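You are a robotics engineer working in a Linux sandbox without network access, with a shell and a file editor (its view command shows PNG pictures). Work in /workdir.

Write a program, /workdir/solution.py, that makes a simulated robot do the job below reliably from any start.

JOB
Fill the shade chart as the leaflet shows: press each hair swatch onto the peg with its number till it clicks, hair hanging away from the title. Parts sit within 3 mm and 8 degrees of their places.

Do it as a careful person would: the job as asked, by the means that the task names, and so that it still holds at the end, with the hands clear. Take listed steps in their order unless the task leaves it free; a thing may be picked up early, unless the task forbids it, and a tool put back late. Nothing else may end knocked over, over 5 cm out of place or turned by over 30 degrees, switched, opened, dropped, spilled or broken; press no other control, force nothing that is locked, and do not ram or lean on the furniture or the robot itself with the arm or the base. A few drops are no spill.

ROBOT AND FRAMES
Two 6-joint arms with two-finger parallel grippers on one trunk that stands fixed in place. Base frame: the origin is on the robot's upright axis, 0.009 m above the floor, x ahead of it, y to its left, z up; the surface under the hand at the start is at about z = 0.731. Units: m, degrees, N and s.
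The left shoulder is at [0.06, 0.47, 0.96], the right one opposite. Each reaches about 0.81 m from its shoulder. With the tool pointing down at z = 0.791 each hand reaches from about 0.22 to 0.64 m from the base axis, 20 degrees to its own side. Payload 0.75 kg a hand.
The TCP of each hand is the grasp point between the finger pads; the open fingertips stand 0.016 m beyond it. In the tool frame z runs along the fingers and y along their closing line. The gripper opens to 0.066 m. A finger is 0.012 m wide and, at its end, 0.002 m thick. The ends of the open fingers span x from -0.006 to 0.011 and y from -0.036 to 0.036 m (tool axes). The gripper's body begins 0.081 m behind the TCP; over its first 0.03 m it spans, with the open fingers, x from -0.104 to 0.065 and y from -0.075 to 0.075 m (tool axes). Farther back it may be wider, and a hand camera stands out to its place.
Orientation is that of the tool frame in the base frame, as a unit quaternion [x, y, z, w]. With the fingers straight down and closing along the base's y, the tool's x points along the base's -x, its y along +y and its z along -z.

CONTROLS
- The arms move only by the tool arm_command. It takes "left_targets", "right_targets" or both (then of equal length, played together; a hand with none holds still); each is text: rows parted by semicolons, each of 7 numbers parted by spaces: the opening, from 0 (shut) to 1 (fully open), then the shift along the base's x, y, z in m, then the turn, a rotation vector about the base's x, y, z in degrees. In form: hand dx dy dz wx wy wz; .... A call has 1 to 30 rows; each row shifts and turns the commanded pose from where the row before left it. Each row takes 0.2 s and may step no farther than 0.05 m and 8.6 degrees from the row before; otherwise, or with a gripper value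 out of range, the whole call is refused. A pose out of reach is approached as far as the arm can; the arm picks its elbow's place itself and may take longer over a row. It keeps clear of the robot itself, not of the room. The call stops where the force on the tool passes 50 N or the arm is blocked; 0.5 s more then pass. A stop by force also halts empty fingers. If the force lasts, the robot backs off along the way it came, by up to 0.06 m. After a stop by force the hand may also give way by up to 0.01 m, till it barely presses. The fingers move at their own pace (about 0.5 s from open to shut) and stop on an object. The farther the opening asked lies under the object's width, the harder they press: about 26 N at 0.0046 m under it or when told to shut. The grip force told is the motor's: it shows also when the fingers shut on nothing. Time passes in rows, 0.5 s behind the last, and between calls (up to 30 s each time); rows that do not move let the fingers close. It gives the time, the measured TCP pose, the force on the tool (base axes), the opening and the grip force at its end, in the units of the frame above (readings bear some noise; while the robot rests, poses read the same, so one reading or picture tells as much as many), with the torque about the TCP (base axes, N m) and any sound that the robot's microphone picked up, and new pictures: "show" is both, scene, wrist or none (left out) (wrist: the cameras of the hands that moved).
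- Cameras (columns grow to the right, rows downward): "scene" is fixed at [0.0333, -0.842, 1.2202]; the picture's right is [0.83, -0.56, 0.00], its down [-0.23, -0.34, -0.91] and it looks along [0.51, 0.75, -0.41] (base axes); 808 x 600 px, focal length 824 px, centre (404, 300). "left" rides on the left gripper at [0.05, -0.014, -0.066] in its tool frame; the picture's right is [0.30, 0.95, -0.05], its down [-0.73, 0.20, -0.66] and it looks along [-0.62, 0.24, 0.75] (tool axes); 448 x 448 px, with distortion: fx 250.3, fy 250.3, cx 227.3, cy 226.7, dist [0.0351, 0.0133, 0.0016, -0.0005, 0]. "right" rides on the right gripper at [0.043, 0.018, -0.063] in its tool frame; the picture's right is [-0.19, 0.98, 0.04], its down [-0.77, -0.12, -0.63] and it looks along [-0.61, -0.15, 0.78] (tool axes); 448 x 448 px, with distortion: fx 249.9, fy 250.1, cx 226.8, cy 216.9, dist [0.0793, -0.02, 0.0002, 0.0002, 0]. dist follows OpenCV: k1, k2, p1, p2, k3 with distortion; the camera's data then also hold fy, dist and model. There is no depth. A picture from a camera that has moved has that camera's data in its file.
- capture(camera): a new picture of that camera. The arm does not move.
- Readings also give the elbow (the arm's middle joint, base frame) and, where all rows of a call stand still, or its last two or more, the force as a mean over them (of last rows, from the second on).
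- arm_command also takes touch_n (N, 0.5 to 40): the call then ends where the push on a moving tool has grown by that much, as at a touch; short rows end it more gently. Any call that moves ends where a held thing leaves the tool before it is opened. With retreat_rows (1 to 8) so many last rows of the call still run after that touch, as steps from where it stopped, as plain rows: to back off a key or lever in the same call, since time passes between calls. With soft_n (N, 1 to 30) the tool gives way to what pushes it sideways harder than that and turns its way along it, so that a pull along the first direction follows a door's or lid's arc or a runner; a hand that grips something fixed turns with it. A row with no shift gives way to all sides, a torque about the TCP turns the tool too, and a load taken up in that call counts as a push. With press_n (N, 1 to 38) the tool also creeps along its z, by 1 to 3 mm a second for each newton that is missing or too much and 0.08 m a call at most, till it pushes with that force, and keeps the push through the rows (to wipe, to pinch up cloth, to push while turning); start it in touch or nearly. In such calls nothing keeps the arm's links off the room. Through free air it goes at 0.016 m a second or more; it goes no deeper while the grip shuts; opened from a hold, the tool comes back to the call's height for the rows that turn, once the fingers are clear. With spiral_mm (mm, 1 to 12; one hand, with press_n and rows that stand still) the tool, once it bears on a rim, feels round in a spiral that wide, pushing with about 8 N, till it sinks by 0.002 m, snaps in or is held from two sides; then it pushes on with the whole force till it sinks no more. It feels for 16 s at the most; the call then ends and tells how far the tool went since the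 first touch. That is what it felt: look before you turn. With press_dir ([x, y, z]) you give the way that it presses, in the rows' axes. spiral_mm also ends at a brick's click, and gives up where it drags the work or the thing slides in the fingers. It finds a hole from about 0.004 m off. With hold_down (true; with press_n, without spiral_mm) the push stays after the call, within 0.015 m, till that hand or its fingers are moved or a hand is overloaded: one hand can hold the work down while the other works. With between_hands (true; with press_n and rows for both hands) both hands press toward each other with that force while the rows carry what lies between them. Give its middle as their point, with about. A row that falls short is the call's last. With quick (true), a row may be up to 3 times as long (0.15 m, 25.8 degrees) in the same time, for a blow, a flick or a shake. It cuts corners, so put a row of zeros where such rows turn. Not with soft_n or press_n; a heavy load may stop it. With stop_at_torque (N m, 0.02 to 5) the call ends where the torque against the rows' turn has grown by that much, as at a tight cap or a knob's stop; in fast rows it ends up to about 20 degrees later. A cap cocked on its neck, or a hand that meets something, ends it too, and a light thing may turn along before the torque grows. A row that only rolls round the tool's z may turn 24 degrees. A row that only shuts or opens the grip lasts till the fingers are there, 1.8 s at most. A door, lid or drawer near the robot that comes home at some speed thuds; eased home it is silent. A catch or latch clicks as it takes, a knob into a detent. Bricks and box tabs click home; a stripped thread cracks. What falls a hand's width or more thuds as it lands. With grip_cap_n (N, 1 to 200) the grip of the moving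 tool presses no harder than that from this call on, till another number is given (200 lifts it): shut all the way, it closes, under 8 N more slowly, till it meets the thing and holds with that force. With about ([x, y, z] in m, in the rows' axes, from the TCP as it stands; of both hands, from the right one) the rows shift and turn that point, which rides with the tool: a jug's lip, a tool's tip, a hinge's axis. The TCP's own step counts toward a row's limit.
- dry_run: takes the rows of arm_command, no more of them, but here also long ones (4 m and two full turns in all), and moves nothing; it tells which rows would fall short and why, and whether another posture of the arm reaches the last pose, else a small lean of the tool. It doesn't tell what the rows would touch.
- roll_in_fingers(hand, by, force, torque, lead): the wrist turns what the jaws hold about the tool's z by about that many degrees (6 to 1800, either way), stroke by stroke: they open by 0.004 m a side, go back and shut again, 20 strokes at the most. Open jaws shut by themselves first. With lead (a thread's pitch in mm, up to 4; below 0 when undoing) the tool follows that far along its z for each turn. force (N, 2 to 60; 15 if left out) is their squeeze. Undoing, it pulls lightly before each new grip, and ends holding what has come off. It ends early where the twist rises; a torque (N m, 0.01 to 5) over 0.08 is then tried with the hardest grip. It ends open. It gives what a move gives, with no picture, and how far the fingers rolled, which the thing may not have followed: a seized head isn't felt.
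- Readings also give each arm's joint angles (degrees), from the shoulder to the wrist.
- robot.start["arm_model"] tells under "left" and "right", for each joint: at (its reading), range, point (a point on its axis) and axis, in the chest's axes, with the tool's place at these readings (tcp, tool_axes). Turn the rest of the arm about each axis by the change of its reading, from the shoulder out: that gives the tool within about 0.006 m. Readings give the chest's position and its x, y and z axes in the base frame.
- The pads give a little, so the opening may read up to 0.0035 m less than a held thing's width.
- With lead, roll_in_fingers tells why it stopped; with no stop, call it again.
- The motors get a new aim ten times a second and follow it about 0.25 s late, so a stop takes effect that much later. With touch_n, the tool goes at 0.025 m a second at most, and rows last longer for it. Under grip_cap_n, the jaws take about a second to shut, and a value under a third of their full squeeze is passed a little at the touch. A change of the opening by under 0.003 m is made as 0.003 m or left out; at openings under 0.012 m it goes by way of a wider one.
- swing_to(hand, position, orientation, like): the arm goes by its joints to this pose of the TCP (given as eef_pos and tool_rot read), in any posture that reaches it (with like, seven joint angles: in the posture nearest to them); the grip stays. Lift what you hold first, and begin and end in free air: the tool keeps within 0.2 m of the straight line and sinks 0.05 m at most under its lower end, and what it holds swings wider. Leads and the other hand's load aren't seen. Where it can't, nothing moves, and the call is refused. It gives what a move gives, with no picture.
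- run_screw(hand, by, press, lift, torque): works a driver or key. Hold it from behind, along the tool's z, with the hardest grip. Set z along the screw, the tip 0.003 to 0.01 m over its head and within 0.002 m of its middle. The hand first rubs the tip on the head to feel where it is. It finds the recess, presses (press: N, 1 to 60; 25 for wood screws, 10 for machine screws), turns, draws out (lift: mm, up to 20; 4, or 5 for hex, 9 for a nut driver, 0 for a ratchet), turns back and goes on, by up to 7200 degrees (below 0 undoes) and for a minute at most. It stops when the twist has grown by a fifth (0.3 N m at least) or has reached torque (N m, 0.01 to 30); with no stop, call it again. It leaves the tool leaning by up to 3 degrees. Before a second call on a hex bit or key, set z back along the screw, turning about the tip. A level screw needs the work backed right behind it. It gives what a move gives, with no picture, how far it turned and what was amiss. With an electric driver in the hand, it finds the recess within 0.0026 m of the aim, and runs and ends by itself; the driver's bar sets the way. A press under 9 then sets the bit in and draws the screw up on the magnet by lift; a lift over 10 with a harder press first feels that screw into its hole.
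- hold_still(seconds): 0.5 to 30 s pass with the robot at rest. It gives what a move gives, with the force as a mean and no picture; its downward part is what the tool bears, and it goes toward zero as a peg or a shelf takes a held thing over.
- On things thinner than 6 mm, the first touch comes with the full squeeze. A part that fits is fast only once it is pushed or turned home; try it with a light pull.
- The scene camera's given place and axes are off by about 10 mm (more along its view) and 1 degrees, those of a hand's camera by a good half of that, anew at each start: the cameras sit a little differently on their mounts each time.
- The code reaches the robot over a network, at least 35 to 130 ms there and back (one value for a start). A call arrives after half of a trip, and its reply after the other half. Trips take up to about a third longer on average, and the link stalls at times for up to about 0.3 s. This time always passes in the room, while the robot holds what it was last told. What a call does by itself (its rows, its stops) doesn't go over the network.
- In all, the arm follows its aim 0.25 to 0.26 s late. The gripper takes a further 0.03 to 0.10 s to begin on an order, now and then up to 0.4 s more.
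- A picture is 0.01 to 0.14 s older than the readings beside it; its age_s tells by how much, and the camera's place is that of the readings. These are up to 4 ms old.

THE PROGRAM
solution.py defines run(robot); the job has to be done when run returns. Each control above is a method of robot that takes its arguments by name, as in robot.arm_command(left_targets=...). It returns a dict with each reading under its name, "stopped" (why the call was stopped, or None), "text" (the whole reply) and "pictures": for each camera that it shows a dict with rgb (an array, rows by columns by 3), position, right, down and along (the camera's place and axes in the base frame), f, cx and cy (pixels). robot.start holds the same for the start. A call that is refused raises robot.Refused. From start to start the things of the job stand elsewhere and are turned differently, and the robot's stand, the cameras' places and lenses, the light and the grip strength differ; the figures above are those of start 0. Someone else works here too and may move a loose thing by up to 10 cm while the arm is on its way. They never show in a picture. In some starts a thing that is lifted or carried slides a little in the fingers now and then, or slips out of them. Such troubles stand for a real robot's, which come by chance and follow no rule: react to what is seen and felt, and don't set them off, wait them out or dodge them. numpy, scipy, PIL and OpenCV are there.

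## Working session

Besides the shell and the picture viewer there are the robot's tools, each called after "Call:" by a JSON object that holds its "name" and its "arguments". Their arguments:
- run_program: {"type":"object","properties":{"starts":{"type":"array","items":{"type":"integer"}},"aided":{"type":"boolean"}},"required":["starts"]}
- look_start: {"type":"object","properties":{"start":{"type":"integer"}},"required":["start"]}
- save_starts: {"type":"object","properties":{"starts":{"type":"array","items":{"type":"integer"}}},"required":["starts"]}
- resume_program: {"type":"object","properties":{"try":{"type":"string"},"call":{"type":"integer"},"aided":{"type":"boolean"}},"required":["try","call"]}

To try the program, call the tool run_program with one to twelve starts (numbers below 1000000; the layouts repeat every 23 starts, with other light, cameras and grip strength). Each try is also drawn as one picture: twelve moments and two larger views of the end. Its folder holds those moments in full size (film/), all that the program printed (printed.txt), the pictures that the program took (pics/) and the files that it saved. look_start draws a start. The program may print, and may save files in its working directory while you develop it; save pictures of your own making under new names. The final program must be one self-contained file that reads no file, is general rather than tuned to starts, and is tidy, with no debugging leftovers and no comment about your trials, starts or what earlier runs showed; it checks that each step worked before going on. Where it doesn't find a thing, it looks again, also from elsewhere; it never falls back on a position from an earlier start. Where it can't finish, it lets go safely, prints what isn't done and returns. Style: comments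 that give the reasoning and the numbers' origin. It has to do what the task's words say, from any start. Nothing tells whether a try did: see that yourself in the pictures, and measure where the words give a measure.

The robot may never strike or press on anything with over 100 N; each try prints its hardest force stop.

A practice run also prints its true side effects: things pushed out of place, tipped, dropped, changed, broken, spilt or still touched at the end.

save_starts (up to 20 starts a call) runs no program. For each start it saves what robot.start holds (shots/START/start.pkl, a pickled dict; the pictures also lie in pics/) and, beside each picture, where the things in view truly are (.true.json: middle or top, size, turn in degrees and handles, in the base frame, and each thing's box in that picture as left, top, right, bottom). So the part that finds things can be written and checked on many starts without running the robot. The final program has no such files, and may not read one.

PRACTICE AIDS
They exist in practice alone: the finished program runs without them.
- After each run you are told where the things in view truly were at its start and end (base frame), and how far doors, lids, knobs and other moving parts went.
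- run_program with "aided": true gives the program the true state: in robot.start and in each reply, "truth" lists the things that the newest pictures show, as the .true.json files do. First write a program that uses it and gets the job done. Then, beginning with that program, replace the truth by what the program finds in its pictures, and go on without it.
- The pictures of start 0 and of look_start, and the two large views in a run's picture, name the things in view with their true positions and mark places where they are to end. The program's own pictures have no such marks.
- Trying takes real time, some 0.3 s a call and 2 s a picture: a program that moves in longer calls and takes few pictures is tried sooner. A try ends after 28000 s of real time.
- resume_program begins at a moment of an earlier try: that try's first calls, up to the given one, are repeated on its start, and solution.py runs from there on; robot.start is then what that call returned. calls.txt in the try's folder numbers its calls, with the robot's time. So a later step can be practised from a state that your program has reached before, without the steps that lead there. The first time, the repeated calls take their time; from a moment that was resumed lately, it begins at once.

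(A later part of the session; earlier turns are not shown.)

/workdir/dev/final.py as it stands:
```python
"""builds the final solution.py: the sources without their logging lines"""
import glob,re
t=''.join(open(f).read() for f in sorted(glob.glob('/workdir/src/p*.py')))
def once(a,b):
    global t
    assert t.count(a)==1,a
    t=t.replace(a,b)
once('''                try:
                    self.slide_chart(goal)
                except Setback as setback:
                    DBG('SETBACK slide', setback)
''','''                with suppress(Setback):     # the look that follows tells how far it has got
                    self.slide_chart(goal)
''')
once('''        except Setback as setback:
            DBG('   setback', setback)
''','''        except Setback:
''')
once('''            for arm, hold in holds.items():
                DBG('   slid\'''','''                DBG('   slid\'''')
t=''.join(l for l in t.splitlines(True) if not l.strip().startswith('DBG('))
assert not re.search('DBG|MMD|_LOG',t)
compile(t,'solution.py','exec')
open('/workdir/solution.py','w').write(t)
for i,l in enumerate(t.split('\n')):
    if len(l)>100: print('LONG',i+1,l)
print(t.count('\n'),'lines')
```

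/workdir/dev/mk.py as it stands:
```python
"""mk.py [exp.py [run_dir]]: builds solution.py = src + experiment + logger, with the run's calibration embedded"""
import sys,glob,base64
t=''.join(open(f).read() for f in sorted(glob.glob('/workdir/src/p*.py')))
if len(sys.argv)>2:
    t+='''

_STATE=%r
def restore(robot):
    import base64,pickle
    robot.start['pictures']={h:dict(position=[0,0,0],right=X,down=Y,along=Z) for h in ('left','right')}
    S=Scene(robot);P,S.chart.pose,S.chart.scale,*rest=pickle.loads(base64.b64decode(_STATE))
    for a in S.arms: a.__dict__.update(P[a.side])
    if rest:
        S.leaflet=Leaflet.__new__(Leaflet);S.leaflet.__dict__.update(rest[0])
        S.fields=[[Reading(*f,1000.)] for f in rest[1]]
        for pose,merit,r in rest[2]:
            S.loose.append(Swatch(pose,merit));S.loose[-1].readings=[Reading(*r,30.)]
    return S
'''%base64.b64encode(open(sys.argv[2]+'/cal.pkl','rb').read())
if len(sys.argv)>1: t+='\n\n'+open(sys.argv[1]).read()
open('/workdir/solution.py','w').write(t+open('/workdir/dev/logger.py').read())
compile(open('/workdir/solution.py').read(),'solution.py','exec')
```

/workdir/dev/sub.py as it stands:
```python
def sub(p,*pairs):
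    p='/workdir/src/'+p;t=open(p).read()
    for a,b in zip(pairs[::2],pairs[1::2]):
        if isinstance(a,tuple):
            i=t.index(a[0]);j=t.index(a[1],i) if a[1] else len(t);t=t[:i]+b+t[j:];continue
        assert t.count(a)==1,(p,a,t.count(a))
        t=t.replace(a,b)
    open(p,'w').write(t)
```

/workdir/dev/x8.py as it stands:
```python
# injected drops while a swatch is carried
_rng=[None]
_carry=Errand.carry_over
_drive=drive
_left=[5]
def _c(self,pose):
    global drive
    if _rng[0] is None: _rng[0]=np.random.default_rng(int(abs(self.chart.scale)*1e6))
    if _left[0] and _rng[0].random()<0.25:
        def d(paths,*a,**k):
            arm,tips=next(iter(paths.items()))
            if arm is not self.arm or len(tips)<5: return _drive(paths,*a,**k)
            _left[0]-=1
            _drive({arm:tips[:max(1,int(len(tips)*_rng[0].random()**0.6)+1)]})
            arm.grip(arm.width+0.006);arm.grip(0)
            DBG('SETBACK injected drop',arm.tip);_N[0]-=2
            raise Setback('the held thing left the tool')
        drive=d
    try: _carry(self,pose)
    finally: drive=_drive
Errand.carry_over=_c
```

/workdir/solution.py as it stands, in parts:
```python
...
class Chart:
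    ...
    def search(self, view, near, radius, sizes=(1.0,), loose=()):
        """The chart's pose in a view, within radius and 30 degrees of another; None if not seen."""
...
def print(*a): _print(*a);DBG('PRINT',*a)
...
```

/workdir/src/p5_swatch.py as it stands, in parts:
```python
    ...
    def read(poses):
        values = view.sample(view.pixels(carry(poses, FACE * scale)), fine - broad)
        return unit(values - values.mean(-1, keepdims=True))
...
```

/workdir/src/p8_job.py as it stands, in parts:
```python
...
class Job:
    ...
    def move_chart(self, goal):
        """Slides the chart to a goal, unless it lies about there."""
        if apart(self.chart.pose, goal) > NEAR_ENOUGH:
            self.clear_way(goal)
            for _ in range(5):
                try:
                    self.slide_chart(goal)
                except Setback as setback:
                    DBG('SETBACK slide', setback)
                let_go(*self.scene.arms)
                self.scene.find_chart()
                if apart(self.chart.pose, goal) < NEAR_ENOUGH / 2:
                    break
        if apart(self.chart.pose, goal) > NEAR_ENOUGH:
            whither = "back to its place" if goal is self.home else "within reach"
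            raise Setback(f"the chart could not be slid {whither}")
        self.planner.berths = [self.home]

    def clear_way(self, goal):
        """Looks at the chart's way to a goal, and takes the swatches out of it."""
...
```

```bash
cd /workdir && python3 - <<'E'
exec(open('/workdir/dev/sub.py').read())
sub('p8_job.py','''            self.clear_way(goal)
            for _ in range(5):''','''            self.clear_way(goal)
            for _ in range(8):''')
E
python3 dev/mk.py dev/x8.py
```

```text
(no output)
```

Call:
{"name": "run_program", "arguments": {"starts": [115,117,118,121,123,126], "aided": true}}

```text
start 115: the program ran to its end; ended at 1383 s after 720 calls; force stops 0; side effects: none; picture: runs/033_start115/film.png
truly, at the start (base frame, m): hair swatch middle [0.73, -0.325, 0.739], turned -100.0 degrees; hair swatch middle [0.631, -0.328, 0.739], turned -94.0 degrees; hair swatch middle [0.654, 0.241, 0.739], turned 123.0 degrees; hair swatch middle [0.557, 0.213, 0.739], turned 71.0 degrees; hair swatch middle [0.611, 0.136, 0.739], turned 58.0 degrees; hair swatch middle [0.355, -0.357, 0.739], turned -75.0 degrees; hair swatch middle [0.526, 0.117, 0.739], turned -72.0 degrees; hair swatch middle [0.431, 0.134, 0.739], turned -65.0 degrees; hair swatch middle [0.53, -0.284, 0.739], turned -68.0 degrees; hair swatch middle [0.31, -0.207, 0.739], turned -114.0 degrees; hair swatch middle [0.465, -0.429, 0.739], turned -101.0 degrees; hair swatch middle [0.344, 0.141, 0.739], turned 117.0 degrees; shade chart middle [0.532, -0.084, 0.742], turned -90.0 degrees
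truly, at the end (base frame, m): hair swatch middle [0.577, 0.033, 0.754], turned -91.0 degrees; hair swatch middle [0.577, -0.038, 0.754], turned -89.0 degrees; hair swatch middle [0.577, -0.108, 0.754], turned -90.0 degrees; hair swatch middle [0.576, -0.178, 0.754], turned -90.0 degrees; hair swatch middle [0.504, 0.033, 0.754], turned -90.0 degrees; hair swatch middle [0.504, -0.037, 0.754], turned -91.0 degrees; hair swatch middle [0.504, -0.108, 0.754], turned -89.0 degrees; hair swatch middle [0.503, -0.178, 0.754], turned -90.0 degrees; hair swatch middle [0.431, 0.034, 0.754], turned -91.0 degrees; hair swatch middle [0.431, -0.037, 0.754], turned -90.0 degrees; hair swatch middle [0.43, -0.107, 0.754], turned -90.0 degrees; hair swatch middle [0.43, -0.178, 0.754], turned -90.0 degrees
12 of 12 swatches have clicked onto their pegs.

start 117: the program ran to its end; ended at 1355 s after 695 calls; force stops 0; side effects: none; picture: runs/033_start117/film.png
truly, at the start (base frame, m): hair swatch middle [0.404, -0.219, 0.741], turned -146.0 degrees; hair swatch middle [0.632, 0.22, 0.741], turned -106.0 degrees; hair swatch middle [0.486, -0.328, 0.741], turned 110.0 degrees; hair swatch middle [0.642, 0.352, 0.741], turned 85.0 degrees; hair swatch middle [0.518, -0.258, 0.741], turned 90.0 degrees; hair swatch middle [0.324, 0.158, 0.741], turned 100.0 degrees; hair swatch middle [0.342, 0.235, 0.741], turned 119.0 degrees; hair swatch middle [0.692, -0.282, 0.741], turned -113.0 degrees; hair swatch middle [0.606, -0.223, 0.741], turned -59.0 degrees; hair swatch middle [0.301, -0.258, 0.741], turned 105.0 degrees; hair swatch middle [0.54, 0.239, 0.741], turned 90.0 degrees; hair swatch middle [0.539, 0.386, 0.741], turned 96.0 degrees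; shade chart middle [0.524, 0.014, 0.744], turned -91.0 degrees
truly, at the end (base frame, m): hair swatch middle [0.573, 0.144, 0.758], turned -92.0 degrees; hair swatch middle [0.571, 0.065, 0.758], turned -92.0 degrees; hair swatch middle [0.569, -0.014, 0.758], turned -91.0 degrees; hair swatch middle [0.566, -0.092, 0.758], turned -92.0 degrees; hair swatch middle [0.491, 0.146, 0.758], turned -91.0 degrees; hair swatch middle [0.489, 0.068, 0.758], turned -93.0 degrees; hair swatch middle [0.487, -0.012, 0.758], turned -91.0 degrees; hair swatch middle [0.484, -0.09, 0.758], turned -92.0 degrees; hair swatch middle [0.409, 0.149, 0.758], turned -92.0 degrees; hair swatch middle [0.407, 0.07, 0.758], turned -92.0 degrees; hair swatch middle [0.404, -0.009, 0.758], turned -92.0 degrees; hair swatch middle [0.402, -0.088, 0.758], turned -92.0 degrees
12 of 12 swatches have clicked onto their pegs.

start 118: the program ran to its end; ended at 1169 s after 635 calls; force stops 0; side effects: none; picture: runs/033_start118/film.png
truly, at the start (base frame, m): hair swatch middle [0.502, -0.308, 0.745], turned -129.0 degrees; hair swatch middle [0.491, -0.219, 0.745], turned 81.0 degrees; hair swatch middle [0.635, 0.173, 0.745], turned -107.0 degrees; hair swatch middle [0.526, -0.365, 0.745], turned -83.0 degrees; hair swatch middle [0.653, 0.301, 0.745], turned -61.0 degrees; hair swatch middle [0.406, -0.201, 0.745], turned -130.0 degrees; hair swatch middle [0.455, 0.222, 0.745], turned -84.0 degrees; hair swatch middle [0.552, 0.227, 0.745], turned 73.0 degrees; hair swatch middle [0.631, -0.301, 0.745], turned -108.0 degrees; hair swatch middle [0.566, 0.328, 0.745], turned -129.0 degrees; hair swatch middle [0.361, 0.193, 0.745], turned -49.0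 degrees; hair swatch middle [0.38, -0.348, 0.745], turned -102.0 degrees; shade chart middle [0.529, -0.021, 0.748], turned -99.0 degrees
truly, at the end (base frame, m): hair swatch middle [0.595, 0.081, 0.76], turned -100.0 degrees; hair swatch middle [0.583, 0.013, 0.76], turned -100.0 degrees; hair swatch middle [0.57, -0.055, 0.76], turned -100.0 degrees; hair swatch middle [0.558, -0.123, 0.76], turned -100.0 degrees; hair swatch middle [0.524, 0.093, 0.76], turned -100.0 degrees; hair swatch middle [0.512, 0.025, 0.76], turned -99.0 degrees; hair swatch middle [0.5, -0.042, 0.76], turned -100.0 degrees; hair swatch middle [0.488, -0.11, 0.76], turned -101.0 degrees; hair swatch middle [0.454, 0.106, 0.76], turned -100.0 degrees; hair swatch middle [0.441, 0.038, 0.76], turned -100.0 degrees; hair swatch middle [0.429, -0.03, 0.76], turned -99.0 degrees; hair swatch middle [0.417, -0.098, 0.76], turned -100.0 degrees
12 of 12 swatches have clicked onto their pegs.

start 121: the program ran to its end; ended at 948 s after 515 calls; force stops 0; side effects: none; picture: runs/033_start121/film.png
truly, at the start (base frame, m): hair swatch middle [0.532, -0.349, 0.741], turned 79.0 degrees; hair swatch middle [0.55, 0.308, 0.741], turned -115.0 degrees; hair swatch middle [0.549, -0.196, 0.741], turned -78.0 degrees; hair swatch middle [0.445, -0.219, 0.741], turned -145.0 degrees; hair swatch middle [0.361, -0.287, 0.741], turned 61.0 degrees; hair swatch middle [0.625, 0.258, 0.741], turned -111.0 degrees; hair swatch middle [0.496, 0.373, 0.741], turned -79.0 degrees; hair swatch middle [0.695, -0.202, 0.741], turned -144.0 degrees; hair swatch middle [0.428, 0.241, 0.741], turned -74.0 degrees; hair swatch middle [0.426, 0.304, 0.741], turned -69.0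 degrees; hair swatch middle [0.538, 0.247, 0.741], turned -80.0 degrees; hair swatch middle [0.644, -0.283, 0.741], turned -118.0 degrees; shade chart middle [0.545, 0.015, 0.744], turned -87.0 degrees
truly, at the end (base frame, m): hair swatch middle [0.59, 0.144, 0.758], turned -87.0 degrees; hair swatch middle [0.593, 0.068, 0.758], turned -88.0 degrees; hair swatch middle [0.596, -0.008, 0.758], turned -88.0 degrees; hair swatch middle [0.6, -0.085, 0.758], turned -87.0 degrees; hair swatch middle [0.511, 0.141, 0.758], turned -88.0 degrees; hair swatch middle [0.514, 0.064, 0.758], turned -86.0 degrees; hair swatch middle [0.517, -0.012, 0.758], turned -88.0 degrees; hair swatch middle [0.52, -0.088, 0.758], turned -88.0 degrees; hair swatch middle [0.431, 0.137, 0.758], turned -87.0 degrees; hair swatch middle [0.434, 0.061, 0.758], turned -87.0 degrees; hair swatch middle [0.438, -0.015, 0.758], turned -87.0 degrees; hair swatch middle [0.441, -0.091, 0.758], turned -88.0 degrees
12 of 12 swatches have clicked onto their pegs.

start 123: the program ran to its end; ended at 941 s after 496 calls; force stops 0; side effects: none; picture: runs/033_start123/film.png
truly, at the start (base frame, m): hair swatch middle [0.473, 0.206, 0.745], turned -69.0 degrees; hair swatch middle [0.682, 0.286, 0.745], turned 104.0 degrees; hair swatch middle [0.596, -0.364, 0.745], turned -128.0 degrees; hair swatch middle [0.311, -0.163, 0.745], turned -98.0 degrees; hair swatch middle [0.648, 0.22, 0.745], turned -122.0 degrees; hair swatch middle [0.334, -0.296, 0.745], turned -93.0 degrees; hair swatch middle [0.562, 0.303, 0.745], turned 63.0 degrees; hair swatch middle [0.506, -0.252, 0.745], turned 81.0 degrees; hair swatch middle [0.468, -0.316, 0.745], turned 87.0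 degrees; hair swatch middle [0.558, 0.187, 0.745], turned -94.0 degrees; hair swatch middle [0.59, -0.287, 0.745], turned 88.0 degrees; hair swatch middle [0.354, 0.202, 0.745], turned 89.0 degrees; shade chart middle [0.541, -0.023, 0.748], turned -96.0 degrees
truly, at the end (base frame, m): hair swatch middle [0.6, 0.095, 0.762], turned -96.0 degrees; hair swatch middle [0.591, 0.02, 0.762], turned -97.0 degrees; hair swatch middle [0.582, -0.055, 0.762], turned -96.0 degrees; hair swatch middle [0.573, -0.13, 0.762], turned -97.0 degrees; hair swatch middle [0.522, 0.105, 0.762], turned -97.0 degrees; hair swatch middle [0.513, 0.03, 0.762], turned -97.0 degrees; hair swatch middle [0.504, -0.045, 0.762], turned -97.0 degrees; hair swatch middle [0.495, -0.121, 0.762], turned -97.0 degrees; hair swatch middle [0.444, 0.115, 0.762], turned -97.0 degrees; hair swatch middle [0.435, 0.039, 0.762], turned -97.0 degrees; hair swatch middle [0.425, -0.036, 0.762], turned -97.0 degrees; hair swatch middle [0.416, -0.111, 0.762], turned -96.0 degrees
12 of 12 swatches have clicked onto their pegs.

start 126: the program ran to its end; ended at 1203 s after 628 calls; force stops 0; side effects: none; picture: runs/033_start126/film.png
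truly, at the start (base frame, m): hair swatch middle [0.55, -0.147, 0.745], turned 113.0 degrees; hair swatch middle [0.735, -0.23, 0.745], turned -100.0 degrees; hair swatch middle [0.657, -0.146, 0.745], turned -95.0 degrees; hair swatch middle [0.508, 0.255, 0.745], turned -77.0 degrees; hair swatch middle [0.382, -0.231, 0.745], turned 115.0 degrees; hair swatch middle [0.465, -0.203, 0.745], turned -101.0 degrees; hair swatch middle [0.498, 0.416, 0.745], turned 77.0 degrees; hair swatch middle [0.629, 0.397, 0.745], turned 125.0 degrees; hair swatch middle [0.545, -0.259, 0.745], turned -53.0 degrees; hair swatch middle [0.32, 0.176, 0.745], turned 123.0 degrees; hair swatch middle [0.6, 0.295, 0.745], turned 71.0 degrees; hair swatch middle [0.34, 0.337, 0.745], turned -73.0 degrees; shade chart middle [0.539, 0.059, 0.749], turned -84.0 degrees
truly, at the end (base frame, m): hair swatch middle [0.576, 0.188, 0.762], turned -84.0 degrees; hair swatch middle [0.584, 0.113, 0.762], turned -84.0 degrees; hair swatch middle [0.591, 0.037, 0.762], turned -84.0 degrees; hair swatch middle [0.599, -0.038, 0.762], turned -84.0 degrees; hair swatch middle [0.498, 0.18, 0.762], turned -84.0 degrees; hair swatch middle [0.505, 0.105, 0.762], turned -84.0 degrees; hair swatch middle [0.513, 0.029, 0.762], turned -84.0 degrees; hair swatch middle [0.52, -0.046, 0.762], turned -84.0 degrees; hair swatch middle [0.419, 0.172, 0.762], turned -84.0 degrees; hair swatch middle [0.427, 0.097, 0.762], turned -85.0 degrees; hair swatch middle [0.434, 0.022, 0.762], turned -84.0 degrees; hair swatch middle [0.442, -0.054, 0.762], turned -85.0 degrees
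12 of 12 swatches have clicked onto their pegs.
```

```bash
cd /workdir && for d in runs/033_*; do echo "== $d  snaps: $(grep -c snap $d/dbg.txt) slides: $(grep -c SLIDE $d/dbg.txt) injected: $(grep -c injected $d/dbg.txt) tips: $(grep -c ' tip ' $d/dbg.txt)"; grep 'SETBACK\|STOP\|thud' $d/dbg.txt | grep -v 'injected\|SETBACK [0-9]* the held thing' | cut -c1-130; grep review $d/dbg.txt | tail -1; done; python3 dev/final.py; cp -r src src_bak8; python3 - <<'E'
import ast,re,collections
t=open('/workdir/solution.py').read();T=ast.parse(t)
use=collections.Counter()
for n in ast.walk(T):
    if isinstance(n,ast.Name) and isinstance(n.ctx,ast.Load): use[n.id]+=1
    if isinstance(n,ast.Attribute) and isinstance(n.ctx,ast.Load): use[n.attr]+=1
defs=set()
for n in ast.walk(T):
    if isinstance(n,(ast.FunctionDef,ast.ClassDef)): defs.add(n.name)
    if isinstance(n,ast.Name) and isinstance(n.ctx,ast.Store): defs.add(n.id)
    if isinstance(n,ast.Attribute) and isinstance(n.ctx,ast.Store): defs.add(n.attr)
    if isinstance(n,ast.alias): defs.add(n.asname or n.name)
print('unused',[d for d in defs if not use[d]])
for f in ast.walk(T):
    if isinstance(f,ast.FunctionDef):
        L={n.id for n in ast.walk(f) if isinstance(n,ast.Name) and isinstance(n.ctx,ast.Load)}
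        S={n.id for n in ast.walk(f) if isinstance(n,ast.Name) and isinstance(n.ctx,ast.Store)}|{a.arg for a in f.args.args}
        if S-L-{'_','self'}: print(f.name,S-L-{'_','self'})
print([l.strip() for l in t.split('\n') if re.search(r'open\(|truth|pickle|trial|\brun[s]?\b.*#|print\(',l)])
E
```

```text
== runs/033_start115  snaps: 12 slides: 3 injected: 5 tips: 0
405 775s SETBACK 5 the fingers did not close on it
409 786s SETBACK 5 the swatch is not where it was
552 1074s STOP stopped in row 7 (left hand): the held thing left the tool; the commanded pose is now the measured one
552 1074s SETBACK slide stopped in row 7 (left hand): the held thing left the tool; the commanded pose is now the measured one
719 1380s review [92.2 94.5 90.7 94.5 91.1 90.4 93.9 93.1 94.9 92.4 77.6 97.3]
== runs/033_start117  snaps: 12 slides: 2 injected: 4 tips: 1
88 181s SETBACK 6 the swatch is not where it was
694 1351s review [95.7 91.3 90.5 97.7 97.6 88.4 95.2 86.9 95.4 94.2 91.3 92.7]
== runs/033_start118  snaps: 12 slides: 2 injected: 4 tips: 0
634 1165s review [ 96.6  94.3  93.   95.8 100.   89.3  94.9  94.5  95.4 100.   94.8  94.2]
== runs/033_start121  snaps: 12 slides: 2 injected: 5 tips: 0
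514 944s review [97.4 97.6 92.  98.1 95.1 96.8 95.6 96.5 94.7 91.3 93.8 96.6]
== runs/033_start123  snaps: 12 slides: 2 injected: 0 tips: 0
495 937s review [92.  94.4 89.4 95.7 96.1 93.7 93.  89.3 92.4 90.3 91.6 97. ]
== runs/033_start126  snaps: 12 slides: 2 injected: 5 tips: 0
627 1199s review [95.7 96.8 94.1 96.8 97.3 91.5 97.6 92.9 94.9 88.2 89.5 95.8]
1998 lines
unused ['_', '__init__']
['print(f"Stopped: {setback}.")', 'print(f"Not done: row {peg // 4 + 1}, peg {peg % 4 + 1} from the left:",', 'print(f"{len(scene.chart.filled)} of {len(PEGS)} swatches have clicked onto their pegs.")']
```

```bash
cd /workdir && md5sum solution.py && cp solution.py dev/final_v1.py && sed -n '/^class Job/,$p' solution.py
```

```text
f2cf04c798e3f1472b5ba213be46ad84  solution.py
class Job:
    """Where it lies, the chart's far pegs are beyond both arms. So it is drawn in for the first
    two rows, by the outer pegs of the third, and slid back before that one is filled."""

    def __init__(self, scene):
        self.scene, self.chart, self.planner = scene, scene.chart, Planner(scene)
        self.near = shift(DRAWN_IN - self.chart.pose[0, 3]) @ self.chart.pose
        self.home = shift(-SHORT_OF_HOME) @ self.chart.pose
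        self.last_seen = scene.matches()
        self.troubles = {}      # the setback at each peg whose last step failed
        self.tried = [[] for _ in PEGS]     # since its last good step: (swatch's pose, grasp)

    def do(self):
        """Row by row as in the leaflet; a second round takes up whatever is still open."""
        try:
            for row in ROWS * 2:
                self.fill(row)
        finally:
            self.move_chart(self.home)

    def berth(self, peg):
        return self.home if peg in LAST_ROW else self.near

    def fill(self, row):
        """A swatch needs five moves at most. One that resists gets a second turn after the rest."""
        for _ in range(2):
            if self.chart.filled.issuperset(row):
                return
            for peg in row:
                for _ in range(8):
                    if peg in self.chart.filled:
                        break
                    self.move_chart(self.berth(peg))
                    if not self.advance(peg):
                        break
            self.scene.review()

    def advance(self, peg, clearing=False):
        """Moves a peg's swatch one step on its way. Gives whether it is worth going on."""
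        scene = self.scene
        try:
            swatch = scene.swatch_for(peg, self.last_seen.get(peg, self.chart).pose)
            self.last_seen[peg] = swatch
            if self.troubles.pop(peg, None):
                scene.find_chart()
            if peg in self.chart.clicked and alike(swatch.pose, self.chart.seat(peg)):
                scene.loose.remove(swatch)      # it is home after all, and mustn't be pulled at
                self.chart.filled.add(peg)
                return False
            seat = self.chart.seat(peg, self.berth(peg) if clearing else None)
            failed = [grasp for pose, grasp in self.tried[peg] if alike(pose, swatch.pose)]
            grasp, spot = self.planner.next_move(swatch, seat, failed, clearing)
            if grasp is None:
                scene.loose.remove(swatch)      # it may be a false sighting, so it is sought anew
                raise Setback("no hand can bring its swatch there")
            self.tried[peg].append((swatch.pose, grasp))
            Errand(scene, swatch, grasp, peg).run(spot)
            self.tried[peg].clear()
        except Setback as setback:
            self.troubles[peg] = setback
            return not isinstance(setback, DeadEnd)
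        return True

    def move_chart(self, goal):
        """Slides the chart to a goal, unless it lies about there."""
        if apart(self.chart.pose, goal) > NEAR_ENOUGH:
            self.clear_way(goal)
            for _ in range(8):
                with suppress(Setback):     # the look that follows tells how far it has got
                    self.slide_chart(goal)
                let_go(*self.scene.arms)
                self.scene.find_chart()
                if apart(self.chart.pose, goal) < NEAR_ENOUGH / 2:
                    break
        if apart(self.chart.pose, goal) > NEAR_ENOUGH:
            whither = "back to its place" if goal is self.home else "within reach"
            raise Setback(f"the chart could not be slid {whither}")
        self.planner.berths = [self.home]

    def clear_way(self, goal):
        """Looks at the chart's way to a goal, and takes the swatches out of it."""
        scene, planner = self.scene, self.planner
        planner.berths = [goal]
        for arm, where in itertools.product(scene.arms[::-1], WAY_LOOKS):
            scene.take_in(scene.look_from(arm, outlook(arm, *where)))
        for peg in sorted(set(range(len(PEGS))) - self.chart.filled):
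            for _ in range(5):
                swatch = scene.matches().get(peg)
                if (swatch and planner.leeway(swatch.pose) > 0) or not self.advance(peg, True):
                    break

    def hold_for(self, arm, peg, goal):
        """The grasp on a peg, or on the clip that sits on it, that suits both ends of a slide."""
        chart = self.chart
        part, height = (CLIP, 0.009) if peg in chart.filled else (PEG, 0.0052)
        holds = [Grasp(arm, chart.seat(peg, shift(z=height)) @ stance(0, pitch * DEG)
                       @ shift(z=0.003), 2 * part[1] * chart.scale, abs(pitch - 10) / 50, "draw")
                 for pitch in range(-10, 31, 5)]
        at_start, at_goal = self.planner.costs(np.array([chart.pose, goal]), holds)
        return holds[np.argmin(np.minimum(at_start, 9) + np.minimum(at_goal, 3)
                               + [hold.cost for hold in holds])]

    def slide_chart(self, goal):
        """Slides the chart with both hands, so that it can't turn; checks the hold every 0.06 m."""
        scene, chart = self.scene, self.chart
        holds = {arm: self.hold_for(arm, peg, goal)
                 for arm, peg in zip(scene.arms, (LAST_ROW[0], LAST_ROW[-1]))}
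        scene.park(scene.arms[1])
        for arm, hold in holds.items():
            arm.opening = FULL_OPENING
            scene.glide(arm, chart.pose @ hold.tip @ shift(z=-0.05))
            scene.see_chart(arm.look())
            take_hold(hold, chart.pose, 0.003)
        way = poses_within(chart.pose, goal)
        # A soft arm that pushes outward also bears down nearly as hard, which would jam the
        # chart on the table. So it then pulls up with about the force that the sliding takes.
        lift = 6 * (goal[0, 3] > chart.pose[0, 3])
        for leg in np.array_split(way, len(way) // 20 + 1):
            drive({arm: np.vstack([leg, leg[-1:]]) @ hold.tip for arm, hold in holds.items()},
                  [-lift] * len(leg) + [0], loaded=True)
            chart.pose = leg[-1]
            if any(abs(arm.width - hold.width) > 0.003 for arm, hold in holds.items()):
                raise Setback("the chart has slipped from the fingers")


def survey(scene):
    """Up to three attempts at getting the bearings, each from somewhat other places."""
    for aside in (shift(), shift(-0.015, 0, 0.015)):
        with suppress(Setback):
            return scene.get_bearings(aside)
    return scene.get_bearings(shift(0.01, 0, 0.03))


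def run(robot):
    scene, troubles = Scene(robot), {}
    try:
        survey(scene)
        job = Job(scene)
        troubles = job.troubles
        job.do()
    except Setback as setback:
        print(f"Stopped: {setback}.")
    for arm in scene.arms:
        with suppress(Setback):
            if arm.opening == 0:
                let_go(arm)
            scene.park(arm)
    for peg in sorted(set(range(len(PEGS))) - scene.chart.filled):
        print(f"Not done: row {peg // 4 + 1}, peg {peg % 4 + 1} from the left:",
              troubles.get(peg, "not reached"))
    print(f"{len(scene.chart.filled)} of {len(PEGS)} swatches have clicked onto their pegs.")
```

Call:
{"name": "run_program", "arguments": {"starts": [12,13,14,15,16,17,18,19,20,21,22]}}

```text
start 12: the program ran to its end; ended at 930 s after 493 calls; force stops 0; side effects: none; picture: runs/034_start12/film.png
truly, at the start (base frame, m): hair swatch middle [0.427, -0.26, 0.747], turned -137.0 degrees; hair swatch middle [0.445, -0.166, 0.747], turned -67.0 degrees; hair swatch middle [0.638, 0.376, 0.747], turned 119.0 degrees; hair swatch middle [0.573, 0.334, 0.747], turned 108.0 degrees; hair swatch middle [0.567, 0.262, 0.747], turned -103.0 degrees; hair swatch middle [0.344, -0.234, 0.747], turned -76.0 degrees; hair swatch middle [0.638, -0.301, 0.747], turned -109.0 degrees; hair swatch middle [0.532, -0.252, 0.747], turned -77.0 degrees; hair swatch middle [0.678, 0.256, 0.747], turned 104.0 degrees; hair swatch middle [0.615, -0.209, 0.747], turned -82.0 degrees; hair swatch middle [0.447, 0.376, 0.747], turned -92.0 degrees; hair swatch middle [0.386, 0.273, 0.747], turned 113.0 degrees; shade chart middle [0.534, 0.021, 0.75], turned -92.0 degrees
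truly, at the end (base frame, m): hair swatch middle [0.582, 0.138, 0.762], turned -91.0 degrees; hair swatch middle [0.58, 0.069, 0.762], turned -92.0 degrees; hair swatch middle [0.578, 0.0, 0.762], turned -91.0 degrees; hair swatch middle [0.576, -0.069, 0.762], turned -92.0 degrees; hair swatch middle [0.51, 0.14, 0.762], turned -92.0 degrees; hair swatch middle [0.508, 0.071, 0.762], turned -92.0 degrees; hair swatch middle [0.506, 0.002, 0.762], turned -92.0 degrees; hair swatch middle [0.504, -0.067, 0.762], turned -92.0 degrees; hair swatch middle [0.438, 0.142, 0.762], turned -91.0 degrees; hair swatch middle [0.436, 0.073, 0.762], turned -91.0 degrees; hair swatch middle [0.434, 0.004, 0.762], turned -92.0 degrees; hair swatch middle [0.433, -0.064, 0.762], turned -93.0 degrees
12 of 12 swatches have clicked onto their pegs.

start 13: the program ran to its end; ended at 932 s after 460 calls; force stops 0; side effects: none; picture: runs/034_start13/film.png
truly, at the start (base frame, m): hair swatch middle [0.358, 0.275, 0.748], turned -27.0 degrees; hair swatch middle [0.648, -0.169, 0.748], turned 100.0 degrees; hair swatch middle [0.528, 0.358, 0.748], turned 110.0 degrees; hair swatch middle [0.461, -0.255, 0.748], turned 69.0 degrees; hair swatch middle [0.643, 0.308, 0.748], turned 99.0 degrees; hair swatch middle [0.442, -0.2, 0.748], turned -99.0 degrees; hair swatch middle [0.516, -0.316, 0.748], turned 75.0 degrees; hair swatch middle [0.542, -0.176, 0.748], turned -111.0 degrees; hair swatch middle [0.319, 0.326, 0.748], turned -74.0 degrees; hair swatch middle [0.679, 0.383, 0.748], turned -66.0 degrees; hair swatch middle [0.517, 0.271, 0.748], turned -109.0 degrees; hair swatch middle [0.623, -0.269, 0.748], turned 91.0 degrees; shade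 chart middle [0.535, 0.037, 0.751], turned -89.0 degrees
truly, at the end (base frame, m): hair swatch middle [0.577, 0.151, 0.763], turned -89.0 degrees; hair swatch middle [0.578, 0.081, 0.763], turned -89.0 degrees; hair swatch middle [0.579, 0.012, 0.763], turned -89.0 degrees; hair swatch middle [0.58, -0.058, 0.763], turned -89.0 degrees; hair swatch middle [0.505, 0.15, 0.763], turned -89.0 degrees; hair swatch middle [0.506, 0.08, 0.763], turned -89.0 degrees; hair swatch middle [0.507, 0.011, 0.763], turned -90.0 degrees; hair swatch middle [0.508, -0.059, 0.763], turned -89.0 degrees; hair swatch middle [0.432, 0.149, 0.763], turned -89.0 degrees; hair swatch middle [0.433, 0.079, 0.763], turned -89.0 degrees; hair swatch middle [0.434, 0.009, 0.763], turned -88.0 degrees; hair swatch middle [0.435, -0.059, 0.763], turned -90.0 degrees
12 of 12 swatches have clicked onto their pegs.

start 14: the program ran to its end; ended at 1039 s after 538 calls; force stops 0; side effects: none; picture: runs/034_start14/film.png
truly, at the start (base frame, m): hair swatch middle [0.588, 0.343, 0.747], turned 69.0 degrees; hair swatch middle [0.538, -0.131, 0.747], turned 81.0 degrees; hair swatch middle [0.444, 0.46, 0.747], turned 115.0 degrees; hair swatch middle [0.276, 0.195, 0.747], turned 150.0 degrees; hair swatch middle [0.473, 0.382, 0.747], turned -85.0 degrees; hair swatch middle [0.457, -0.182, 0.747], turned -71.0 degrees; hair swatch middle [0.683, -0.218, 0.747], turned -72.0 degrees; hair swatch middle [0.708, 0.403, 0.747], turned 111.0 degrees; hair swatch middle [0.345, -0.155, 0.747], turned 150.0 degrees; hair swatch middle [0.636, -0.107, 0.747], turned -83.0 degrees; hair swatch middle [0.526, -0.257, 0.747], turned -35.0 degrees; hair swatch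 middle [0.478, 0.324, 0.747], turned -72.0 degrees; shade chart middle [0.52, 0.086, 0.751], turned -85.0 degrees
truly, at the end (base frame, m): hair swatch middle [0.559, 0.222, 0.765], turned -84.0 degrees; hair swatch middle [0.566, 0.143, 0.765], turned -84.0 degrees; hair swatch middle [0.574, 0.064, 0.765], turned -85.0 degrees; hair swatch middle [0.581, -0.015, 0.765], turned -85.0 degrees; hair swatch middle [0.476, 0.214, 0.765], turned -84.0 degrees; hair swatch middle [0.484, 0.135, 0.765], turned -84.0 degrees; hair swatch middle [0.491, 0.056, 0.765], turned -85.0 degrees; hair swatch middle [0.499, -0.023, 0.765], turned -85.0 degrees; hair swatch middle [0.394, 0.207, 0.765], turned -84.0 degrees; hair swatch middle [0.402, 0.127, 0.765], turned -84.0 degrees; hair swatch middle [0.409, 0.048, 0.765], turned -85.0 degrees; hair swatch middle [0.417, -0.031, 0.765], turned -85.0 degrees
12 of 12 swatches have clicked onto their pegs.

start 15: the program ran to its end; ended at 894 s after 485 calls; force stops 0; side effects: none; picture: runs/034_start15/film.png
truly, at the start (base frame, m): hair swatch middle [0.585, 0.316, 0.747], turned -113.0 degrees; hair swatch middle [0.689, 0.298, 0.747], turned 101.0 degrees; hair swatch middle [0.707, 0.212, 0.747], turned -80.0 degrees; hair swatch middle [0.476, -0.308, 0.747], turned -75.0 degrees; hair swatch middle [0.447, 0.229, 0.747], turned 101.0 degrees; hair swatch middle [0.544, -0.247, 0.747], turned -74.0 degrees; hair swatch middle [0.555, 0.238, 0.747], turned -114.0 degrees; hair swatch middle [0.661, -0.244, 0.747], turned -124.0 degrees; hair swatch middle [0.442, -0.227, 0.747], turned 57.0 degrees; hair swatch middle [0.369, 0.162, 0.747], turned -70.0 degrees; hair swatch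 middle [0.338, -0.293, 0.747], turned -46.0 degrees; hair swatch middle [0.632, -0.374, 0.747], turned 86.0 degrees; shade chart middle [0.548, -0.021, 0.75], turned -93.0 degrees
truly, at the end (base frame, m): hair swatch middle [0.6, 0.102, 0.764], turned -93.0 degrees; hair swatch middle [0.596, 0.026, 0.764], turned -93.0 degrees; hair swatch middle [0.592, -0.049, 0.764], turned -92.0 degrees; hair swatch middle [0.588, -0.124, 0.764], turned -93.0 degrees; hair swatch middle [0.521, 0.106, 0.764], turned -93.0 degrees; hair swatch middle [0.518, 0.031, 0.764], turned -93.0 degrees; hair swatch middle [0.514, -0.045, 0.764], turned -93.0 degrees; hair swatch middle [0.51, -0.12, 0.764], turned -92.0 degrees; hair swatch middle [0.443, 0.11, 0.764], turned -92.0 degrees; hair swatch middle [0.439, 0.035, 0.764], turned -93.0 degrees; hair swatch middle [0.435, -0.041, 0.764], turned -93.0 degrees; hair swatch middle [0.431, -0.116, 0.764], turned -93.0 degrees
12 of 12 swatches have clicked onto their pegs.

start 16: the program ran to its end; ended at 916 s after 490 calls; force stops 0; side effects: none; picture: runs/034_start16/film.png
truly, at the start (base frame, m): hair swatch middle [0.426, -0.25, 0.747], turned 86.0 degrees; hair swatch middle [0.501, -0.274, 0.747], turned 118.0 degrees; hair swatch middle [0.537, 0.242, 0.747], turned -110.0 degrees; hair swatch middle [0.634, 0.218, 0.747], turned 66.0 degrees; hair swatch middle [0.605, -0.298, 0.747], turned -148.0 degrees; hair swatch middle [0.509, -0.2, 0.747], turned -86.0 degrees; hair swatch middle [0.344, 0.24, 0.747], turned 117.0 degrees; hair swatch middle [0.659, -0.199, 0.747], turned -84.0 degrees; hair swatch middle [0.426, 0.267, 0.747], turned -57.0 degrees; hair swatch middle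 [0.303, -0.134, 0.747], turned -92.0 degrees; hair swatch middle [0.524, 0.346, 0.747], turned 61.0 degrees; hair swatch middle [0.626, 0.31, 0.747], turned 104.0 degrees; shade chart middle [0.524, 0.013, 0.75], turned -92.0 degrees
truly, at the end (base frame, m): hair swatch middle [0.577, 0.138, 0.764], turned -92.0 degrees; hair swatch middle [0.575, 0.062, 0.764], turned -92.0 degrees; hair swatch middle [0.572, -0.013, 0.764], turned -92.0 degrees; hair swatch middle [0.57, -0.09, 0.764], turned -92.0 degrees; hair swatch middle [0.498, 0.141, 0.764], turned -92.0 degrees; hair swatch middle [0.496, 0.065, 0.764], turned -92.0 degrees; hair swatch middle [0.493, -0.011, 0.764], turned -92.0 degrees; hair swatch middle [0.491, -0.087, 0.764], turned -92.0 degrees; hair swatch middle [0.419, 0.144, 0.764], turned -92.0 degrees; hair swatch middle [0.417, 0.068, 0.764], turned -92.0 degrees; hair swatch middle [0.414, -0.009, 0.764], turned -92.0 degrees; hair swatch middle [0.412, -0.084, 0.764], turned -93.0 degrees
12 of 12 swatches have clicked onto their pegs.

start 17: the program ran to its end; ended at 881 s after 473 calls; force stops 0; side effects: none; picture: runs/034_start17/film.png
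truly, at the start (base frame, m): hair swatch middle [0.399, -0.319, 0.74], turned 80.0 degrees; hair swatch middle [0.402, 0.297, 0.74], turned -58.0 degrees; hair swatch middle [0.536, -0.392, 0.74], turned 83.0 degrees; hair swatch middle [0.547, 0.226, 0.74], turned 89.0 degrees; hair swatch middle [0.614, -0.357, 0.74], turned 49.0 degrees; hair swatch middle [0.634, 0.17, 0.74], turned 89.0 degrees; hair swatch middle [0.52, -0.262, 0.74], turned 100.0 degrees; hair swatch middle [0.656, -0.307, 0.74], turned 79.0 degrees; hair swatch middle [0.714, 0.288, 0.74], turned 99.0 degrees; hair swatch middle [0.547, 0.288, 0.74], turned -94.0 degrees; hair swatch middle [0.426, 0.216, 0.74], turned -70.0 degrees; hair swatch middle [0.401, -0.259, 0.74], turned -119.0 degrees; shade chart middle [0.549, -0.034, 0.743], turned -91.0 degrees
truly, at the end (base frame, m): hair swatch middle [0.601, 0.093, 0.757], turned -90.0 degrees; hair swatch middle [0.599, 0.015, 0.757], turned -91.0 degrees; hair swatch middle [0.598, -0.063, 0.757], turned -91.0 degrees; hair swatch middle [0.597, -0.141, 0.757], turned -91.0 degrees; hair swatch middle [0.519, 0.095, 0.757], turned -91.0 degrees; hair swatch middle [0.518, 0.016, 0.757], turned -90.0 degrees; hair swatch middle [0.517, -0.062, 0.757], turned -91.0 degrees; hair swatch middle [0.516, -0.14, 0.757], turned -91.0 degrees; hair swatch middle [0.438, 0.096, 0.757], turned -90.0 degrees; hair swatch middle [0.437, 0.018, 0.757], turned -91.0 degrees; hair swatch middle [0.435, -0.06, 0.757], turned -92.0 degrees; hair swatch middle [0.434, -0.138, 0.757], turned -91.0 degrees
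12 of 12 swatches have clicked onto their pegs.

start 18: the program ran to its end; ended at 1029 s after 522 calls; force stops 0; side effects: none; picture: runs/034_start18/film.png
truly, at the start (base frame, m): hair swatch middle [0.613, 0.304, 0.74], turned 98.0 degrees; hair swatch middle [0.441, 0.262, 0.74], turned 125.0 degrees; hair swatch middle [0.625, -0.135, 0.74], turned -71.0 degrees; hair swatch middle [0.673, -0.192, 0.74], turned -72.0 degrees; hair swatch middle [0.477, 0.364, 0.74], turned -102.0 degrees; hair swatch middle [0.521, 0.306, 0.74], turned 92.0 degrees; hair swatch middle [0.546, -0.151, 0.74], turned 81.0 degrees; hair swatch middle [0.379, 0.39, 0.74], turned 108.0 degrees; hair swatch middle [0.335, -0.021, 0.74], turned 76.0 degrees; hair swatch middle [0.563, -0.213, 0.74], turned -104.0 degrees; hair swatch middle [0.648, 0.376, 0.74], turned -26.0 degrees; hair swatch middle [0.465, -0.23, 0.74], turned -63.0 degrees; shade chart middle [0.528, 0.069, 0.742], turned -82.0 degrees
truly, at the end (base frame, m): hair swatch middle [0.554, 0.193, 0.755], turned -83.0 degrees; hair swatch middle [0.563, 0.123, 0.755], turned -82.0 degrees; hair swatch middle [0.573, 0.054, 0.755], turned -83.0 degrees; hair swatch middle [0.582, -0.016, 0.755], turned -82.0 degrees; hair swatch middle [0.482, 0.182, 0.755], turned -82.0 degrees; hair swatch middle [0.491, 0.113, 0.755], turned -82.0 degrees; hair swatch middle [0.501, 0.044, 0.755], turned -82.0 degrees; hair swatch middle [0.51, -0.025, 0.755], turned -82.0 degrees; hair swatch middle [0.409, 0.172, 0.755], turned -82.0 degrees; hair swatch middle [0.419, 0.103, 0.755], turned -82.0 degrees; hair swatch middle [0.429, 0.034, 0.755], turned -82.0 degrees; hair swatch middle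 [0.438, -0.035, 0.755], turned -82.0 degrees
12 of 12 swatches have clicked onto their pegs.

start 19: the program ran to its end; ended at 1157 s after 597 calls; force stops 0; side effects: none; picture: runs/034_start19/film.png
truly, at the start (base frame, m): hair swatch middle [0.521, 0.337, 0.749], turned -85.0 degrees; hair swatch middle [0.619, 0.364, 0.749], turned 95.0 degrees; hair swatch middle [0.401, 0.363, 0.749], turned 133.0 degrees; hair swatch middle [0.702, 0.3, 0.749], turned -72.0 degrees; hair swatch middle [0.354, 0.286, 0.749], turned 80.0 degrees; hair swatch middle [0.354, -0.199, 0.749], turned 99.0 degrees; hair swatch middle [0.455, -0.223, 0.749], turned -98.0 degrees; hair swatch middle [0.576, -0.252, 0.749], turned -86.0 degrees; hair swatch middle [0.689, -0.249, 0.749], turned 76.0 degrees; hair swatch middle [0.57, -0.187, 0.749], turned -69.0 degrees; hair swatch middle [0.666, -0.17, 0.749], turned -100.0 degrees; hair swatch middle [0.542, 0.275, 0.749], turned 95.0 degrees; shade chart middle [0.53, 0.064, 0.752], turned -80.0 degrees
truly, at the end (base frame, m): hair swatch middle [0.556, 0.194, 0.765], turned -80.0 degrees; hair swatch middle [0.569, 0.122, 0.765], turned -82.0 degrees; hair swatch middle [0.581, 0.049, 0.765], turned -80.0 degrees; hair swatch middle [0.594, -0.023, 0.765], turned -80.0 degrees; hair swatch middle [0.481, 0.18, 0.765], turned -80.0 degrees; hair swatch middle [0.493, 0.108, 0.765], turned -80.0 degrees; hair swatch middle [0.506, 0.036, 0.765], turned -80.0 degrees; hair swatch middle [0.519, -0.037, 0.765], turned -79.0 degrees; hair swatch middle [0.405, 0.167, 0.765], turned -79.0 degrees; hair swatch middle [0.418, 0.095, 0.765], turned -81.0 degrees; hair swatch middle [0.431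, 0.023, 0.765], turned -80.0 degrees; hair swatch middle [0.443, -0.05, 0.765], turned -80.0 degrees
12 of 12 swatches have clicked onto their pegs.

start 20: the program ran to its end; ended at 1118 s after 570 calls; force stops 0; side effects: none; picture: runs/034_start20/film.png
truly, at the start (base frame, m): hair swatch middle [0.318, -0.237, 0.742], turned 82.0 degrees; hair swatch middle [0.557, 0.27, 0.742], turned 59.0 degrees; hair swatch middle [0.53, -0.21, 0.742], turned 104.0 degrees; hair swatch middle [0.526, -0.406, 0.742], turned -119.0 degrees; hair swatch middle [0.418, -0.248, 0.742], turned 88.0 degrees; hair swatch middle [0.684, 0.289, 0.742], turned 84.0 degrees; hair swatch middle [0.673, 0.224, 0.742], turned 70.0 degrees; hair swatch middle [0.458, 0.293, 0.742], turned 84.0 degrees; hair swatch middle [0.617, -0.226, 0.742], turned 71.0 degrees; hair swatch middle [0.542, 0.193, 0.742], turned -86.0 degrees; hair swatch middle [0.526, -0.32, 0.742], turned 54.0 degrees; hair swatch middle [0.46, 0.19, 0.742], turned 116.0 degrees; shade chart middle [0.525, -0.015, 0.745], turned -83.0 degrees
truly, at the end (base frame, m): hair swatch middle [0.556, 0.112, 0.758], turned -84.0 degrees; hair swatch middle [0.564, 0.041, 0.758], turned -83.0 degrees; hair swatch middle [0.572, -0.03, 0.758], turned -84.0 degrees; hair swatch middle [0.58, -0.1, 0.758], turned -84.0 degrees; hair swatch middle [0.483, 0.104, 0.758], turned -84.0 degrees; hair swatch middle [0.49, 0.033, 0.758], turned -84.0 degrees; hair swatch middle [0.498, -0.038, 0.758], turned -84.0 degrees; hair swatch middle [0.506, -0.109, 0.758], turned -82.0 degrees; hair swatch middle [0.409, 0.096, 0.758], turned -84.0 degrees; hair swatch middle [0.417, 0.025, 0.758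], turned -84.0 degrees; hair swatch middle [0.425, -0.046, 0.758], turned -84.0 degrees; hair swatch middle [0.432, -0.117, 0.758], turned -84.0 degrees
12 of 12 swatches have clicked onto their pegs.

start 21: the program ran to its end; ended at 1089 s after 568 calls; force stops 0; side effects: none; picture: runs/034_start21/film.png
truly, at the start (base frame, m): hair swatch middle [0.412, 0.31, 0.744], turned -90.0 degrees; hair swatch middle [0.504, -0.197, 0.744], turned -99.0 degrees; hair swatch middle [0.611, -0.134, 0.744], turned 70.0 degrees; hair swatch middle [0.684, 0.334, 0.744], turned 79.0 degrees; hair swatch middle [0.643, -0.215, 0.744], turned 95.0 degrees; hair swatch middle [0.51, 0.349, 0.744], turned 74.0 degrees; hair swatch middle [0.37, -0.283, 0.744], turned -106.0 degrees; hair swatch middle [0.383, -0.197, 0.744], turned 16.0 degrees; hair swatch middle [0.504, -0.136, 0.744], turned -100.0 degrees; hair swatch middle [0.607, 0.398, 0.744], turned 106.0 degrees; hair swatch middle [0.298, 0.269, 0.744], turned -65.0 degrees; hair swatch middle [0.539, 0.287, 0.744], turned -88.0 degrees; shade chart middle [0.517, 0.076, 0.748], turned -87.0 degrees
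truly, at the end (base frame, m): hair swatch middle [0.563, 0.21, 0.762], turned -88.0 degrees; hair swatch middle [0.566, 0.131, 0.762], turned -88.0 degrees; hair swatch middle [0.57, 0.052, 0.762], turned -88.0 degrees; hair swatch middle [0.573, -0.027, 0.762], turned -88.0 degrees; hair swatch middle [0.481, 0.206, 0.762], turned -88.0 degrees; hair swatch middle [0.484, 0.127, 0.762], turned -87.0 degrees; hair swatch middle [0.488, 0.048, 0.762], turned -87.0 degrees; hair swatch middle [0.491, -0.031, 0.762], turned -87.0 degrees; hair swatch middle [0.399, 0.202, 0.762], turned -87.0 degrees; hair swatch middle [0.402, 0.124, 0.762], turned -88.0 degrees; hair swatch middle [0.405, 0.045, 0.762], turned -88.0 degrees; hair swatch middle [0.409, -0.034, 0.762], turned -88.0 degrees
12 of 12 swatches have clicked onto their pegs.

start 22: the program ran to its end; ended at 1013 s after 539 calls; force stops 0; side effects: none; picture: runs/034_start22/film.png
truly, at the start (base frame, m): hair swatch middle [0.529, -0.281, 0.745], turned -113.0 degrees; hair swatch middle [0.494, 0.372, 0.745], turned -100.0 degrees; hair swatch middle [0.503, 0.302, 0.745], turned -72.0 degrees; hair swatch middle [0.401, -0.178, 0.745], turned 69.0 degrees; hair swatch middle [0.651, -0.171, 0.745], turned -77.0 degrees; hair swatch middle [0.603, 0.304, 0.745], turned 100.0 degrees; hair swatch middle [0.616, -0.234, 0.745], turned 72.0 degrees; hair swatch middle [0.694, 0.35, 0.745], turned 119.0 degrees; hair swatch middle [0.365, 0.257, 0.745], turned 109.0 degrees; hair swatch middle [0.408, -0.285, 0.745], turned -107.0 degrees; hair swatch middle [0.374, 0.361, 0.745], turned 59.0 degrees; hair swatch middle [0.522, -0.198, 0.745], turned -80.0 degrees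; shade chart middle [0.523, 0.053, 0.748], turned -88.0 degrees
truly, at the end (base frame, m): hair swatch middle [0.562, 0.106, 0.762], turned -89.0 degrees; hair swatch middle [0.564, 0.027, 0.762], turned -88.0 degrees; hair swatch middle [0.566, -0.051, 0.762], turned -89.0 degrees; hair swatch middle [0.479, 0.182, 0.762], turned -88.0 degrees; hair swatch middle [0.481, 0.104, 0.762], turned -89.0 degrees; hair swatch middle [0.483, 0.025, 0.762], turned -89.0 degrees; hair swatch middle [0.485, -0.053, 0.762], turned -89.0 degrees; hair swatch middle [0.397, 0.18, 0.762], turned -89.0 degrees; hair swatch middle [0.399, 0.102, 0.762], turned -89.0 degrees; hair swatch middle [0.401, 0.023, 0.762], turned -89.0 degrees; hair swatch middle [0.403, -0.055, 0.762], turned -89.0 degrees
12 of 12 swatches have clicked onto their pegs.
```

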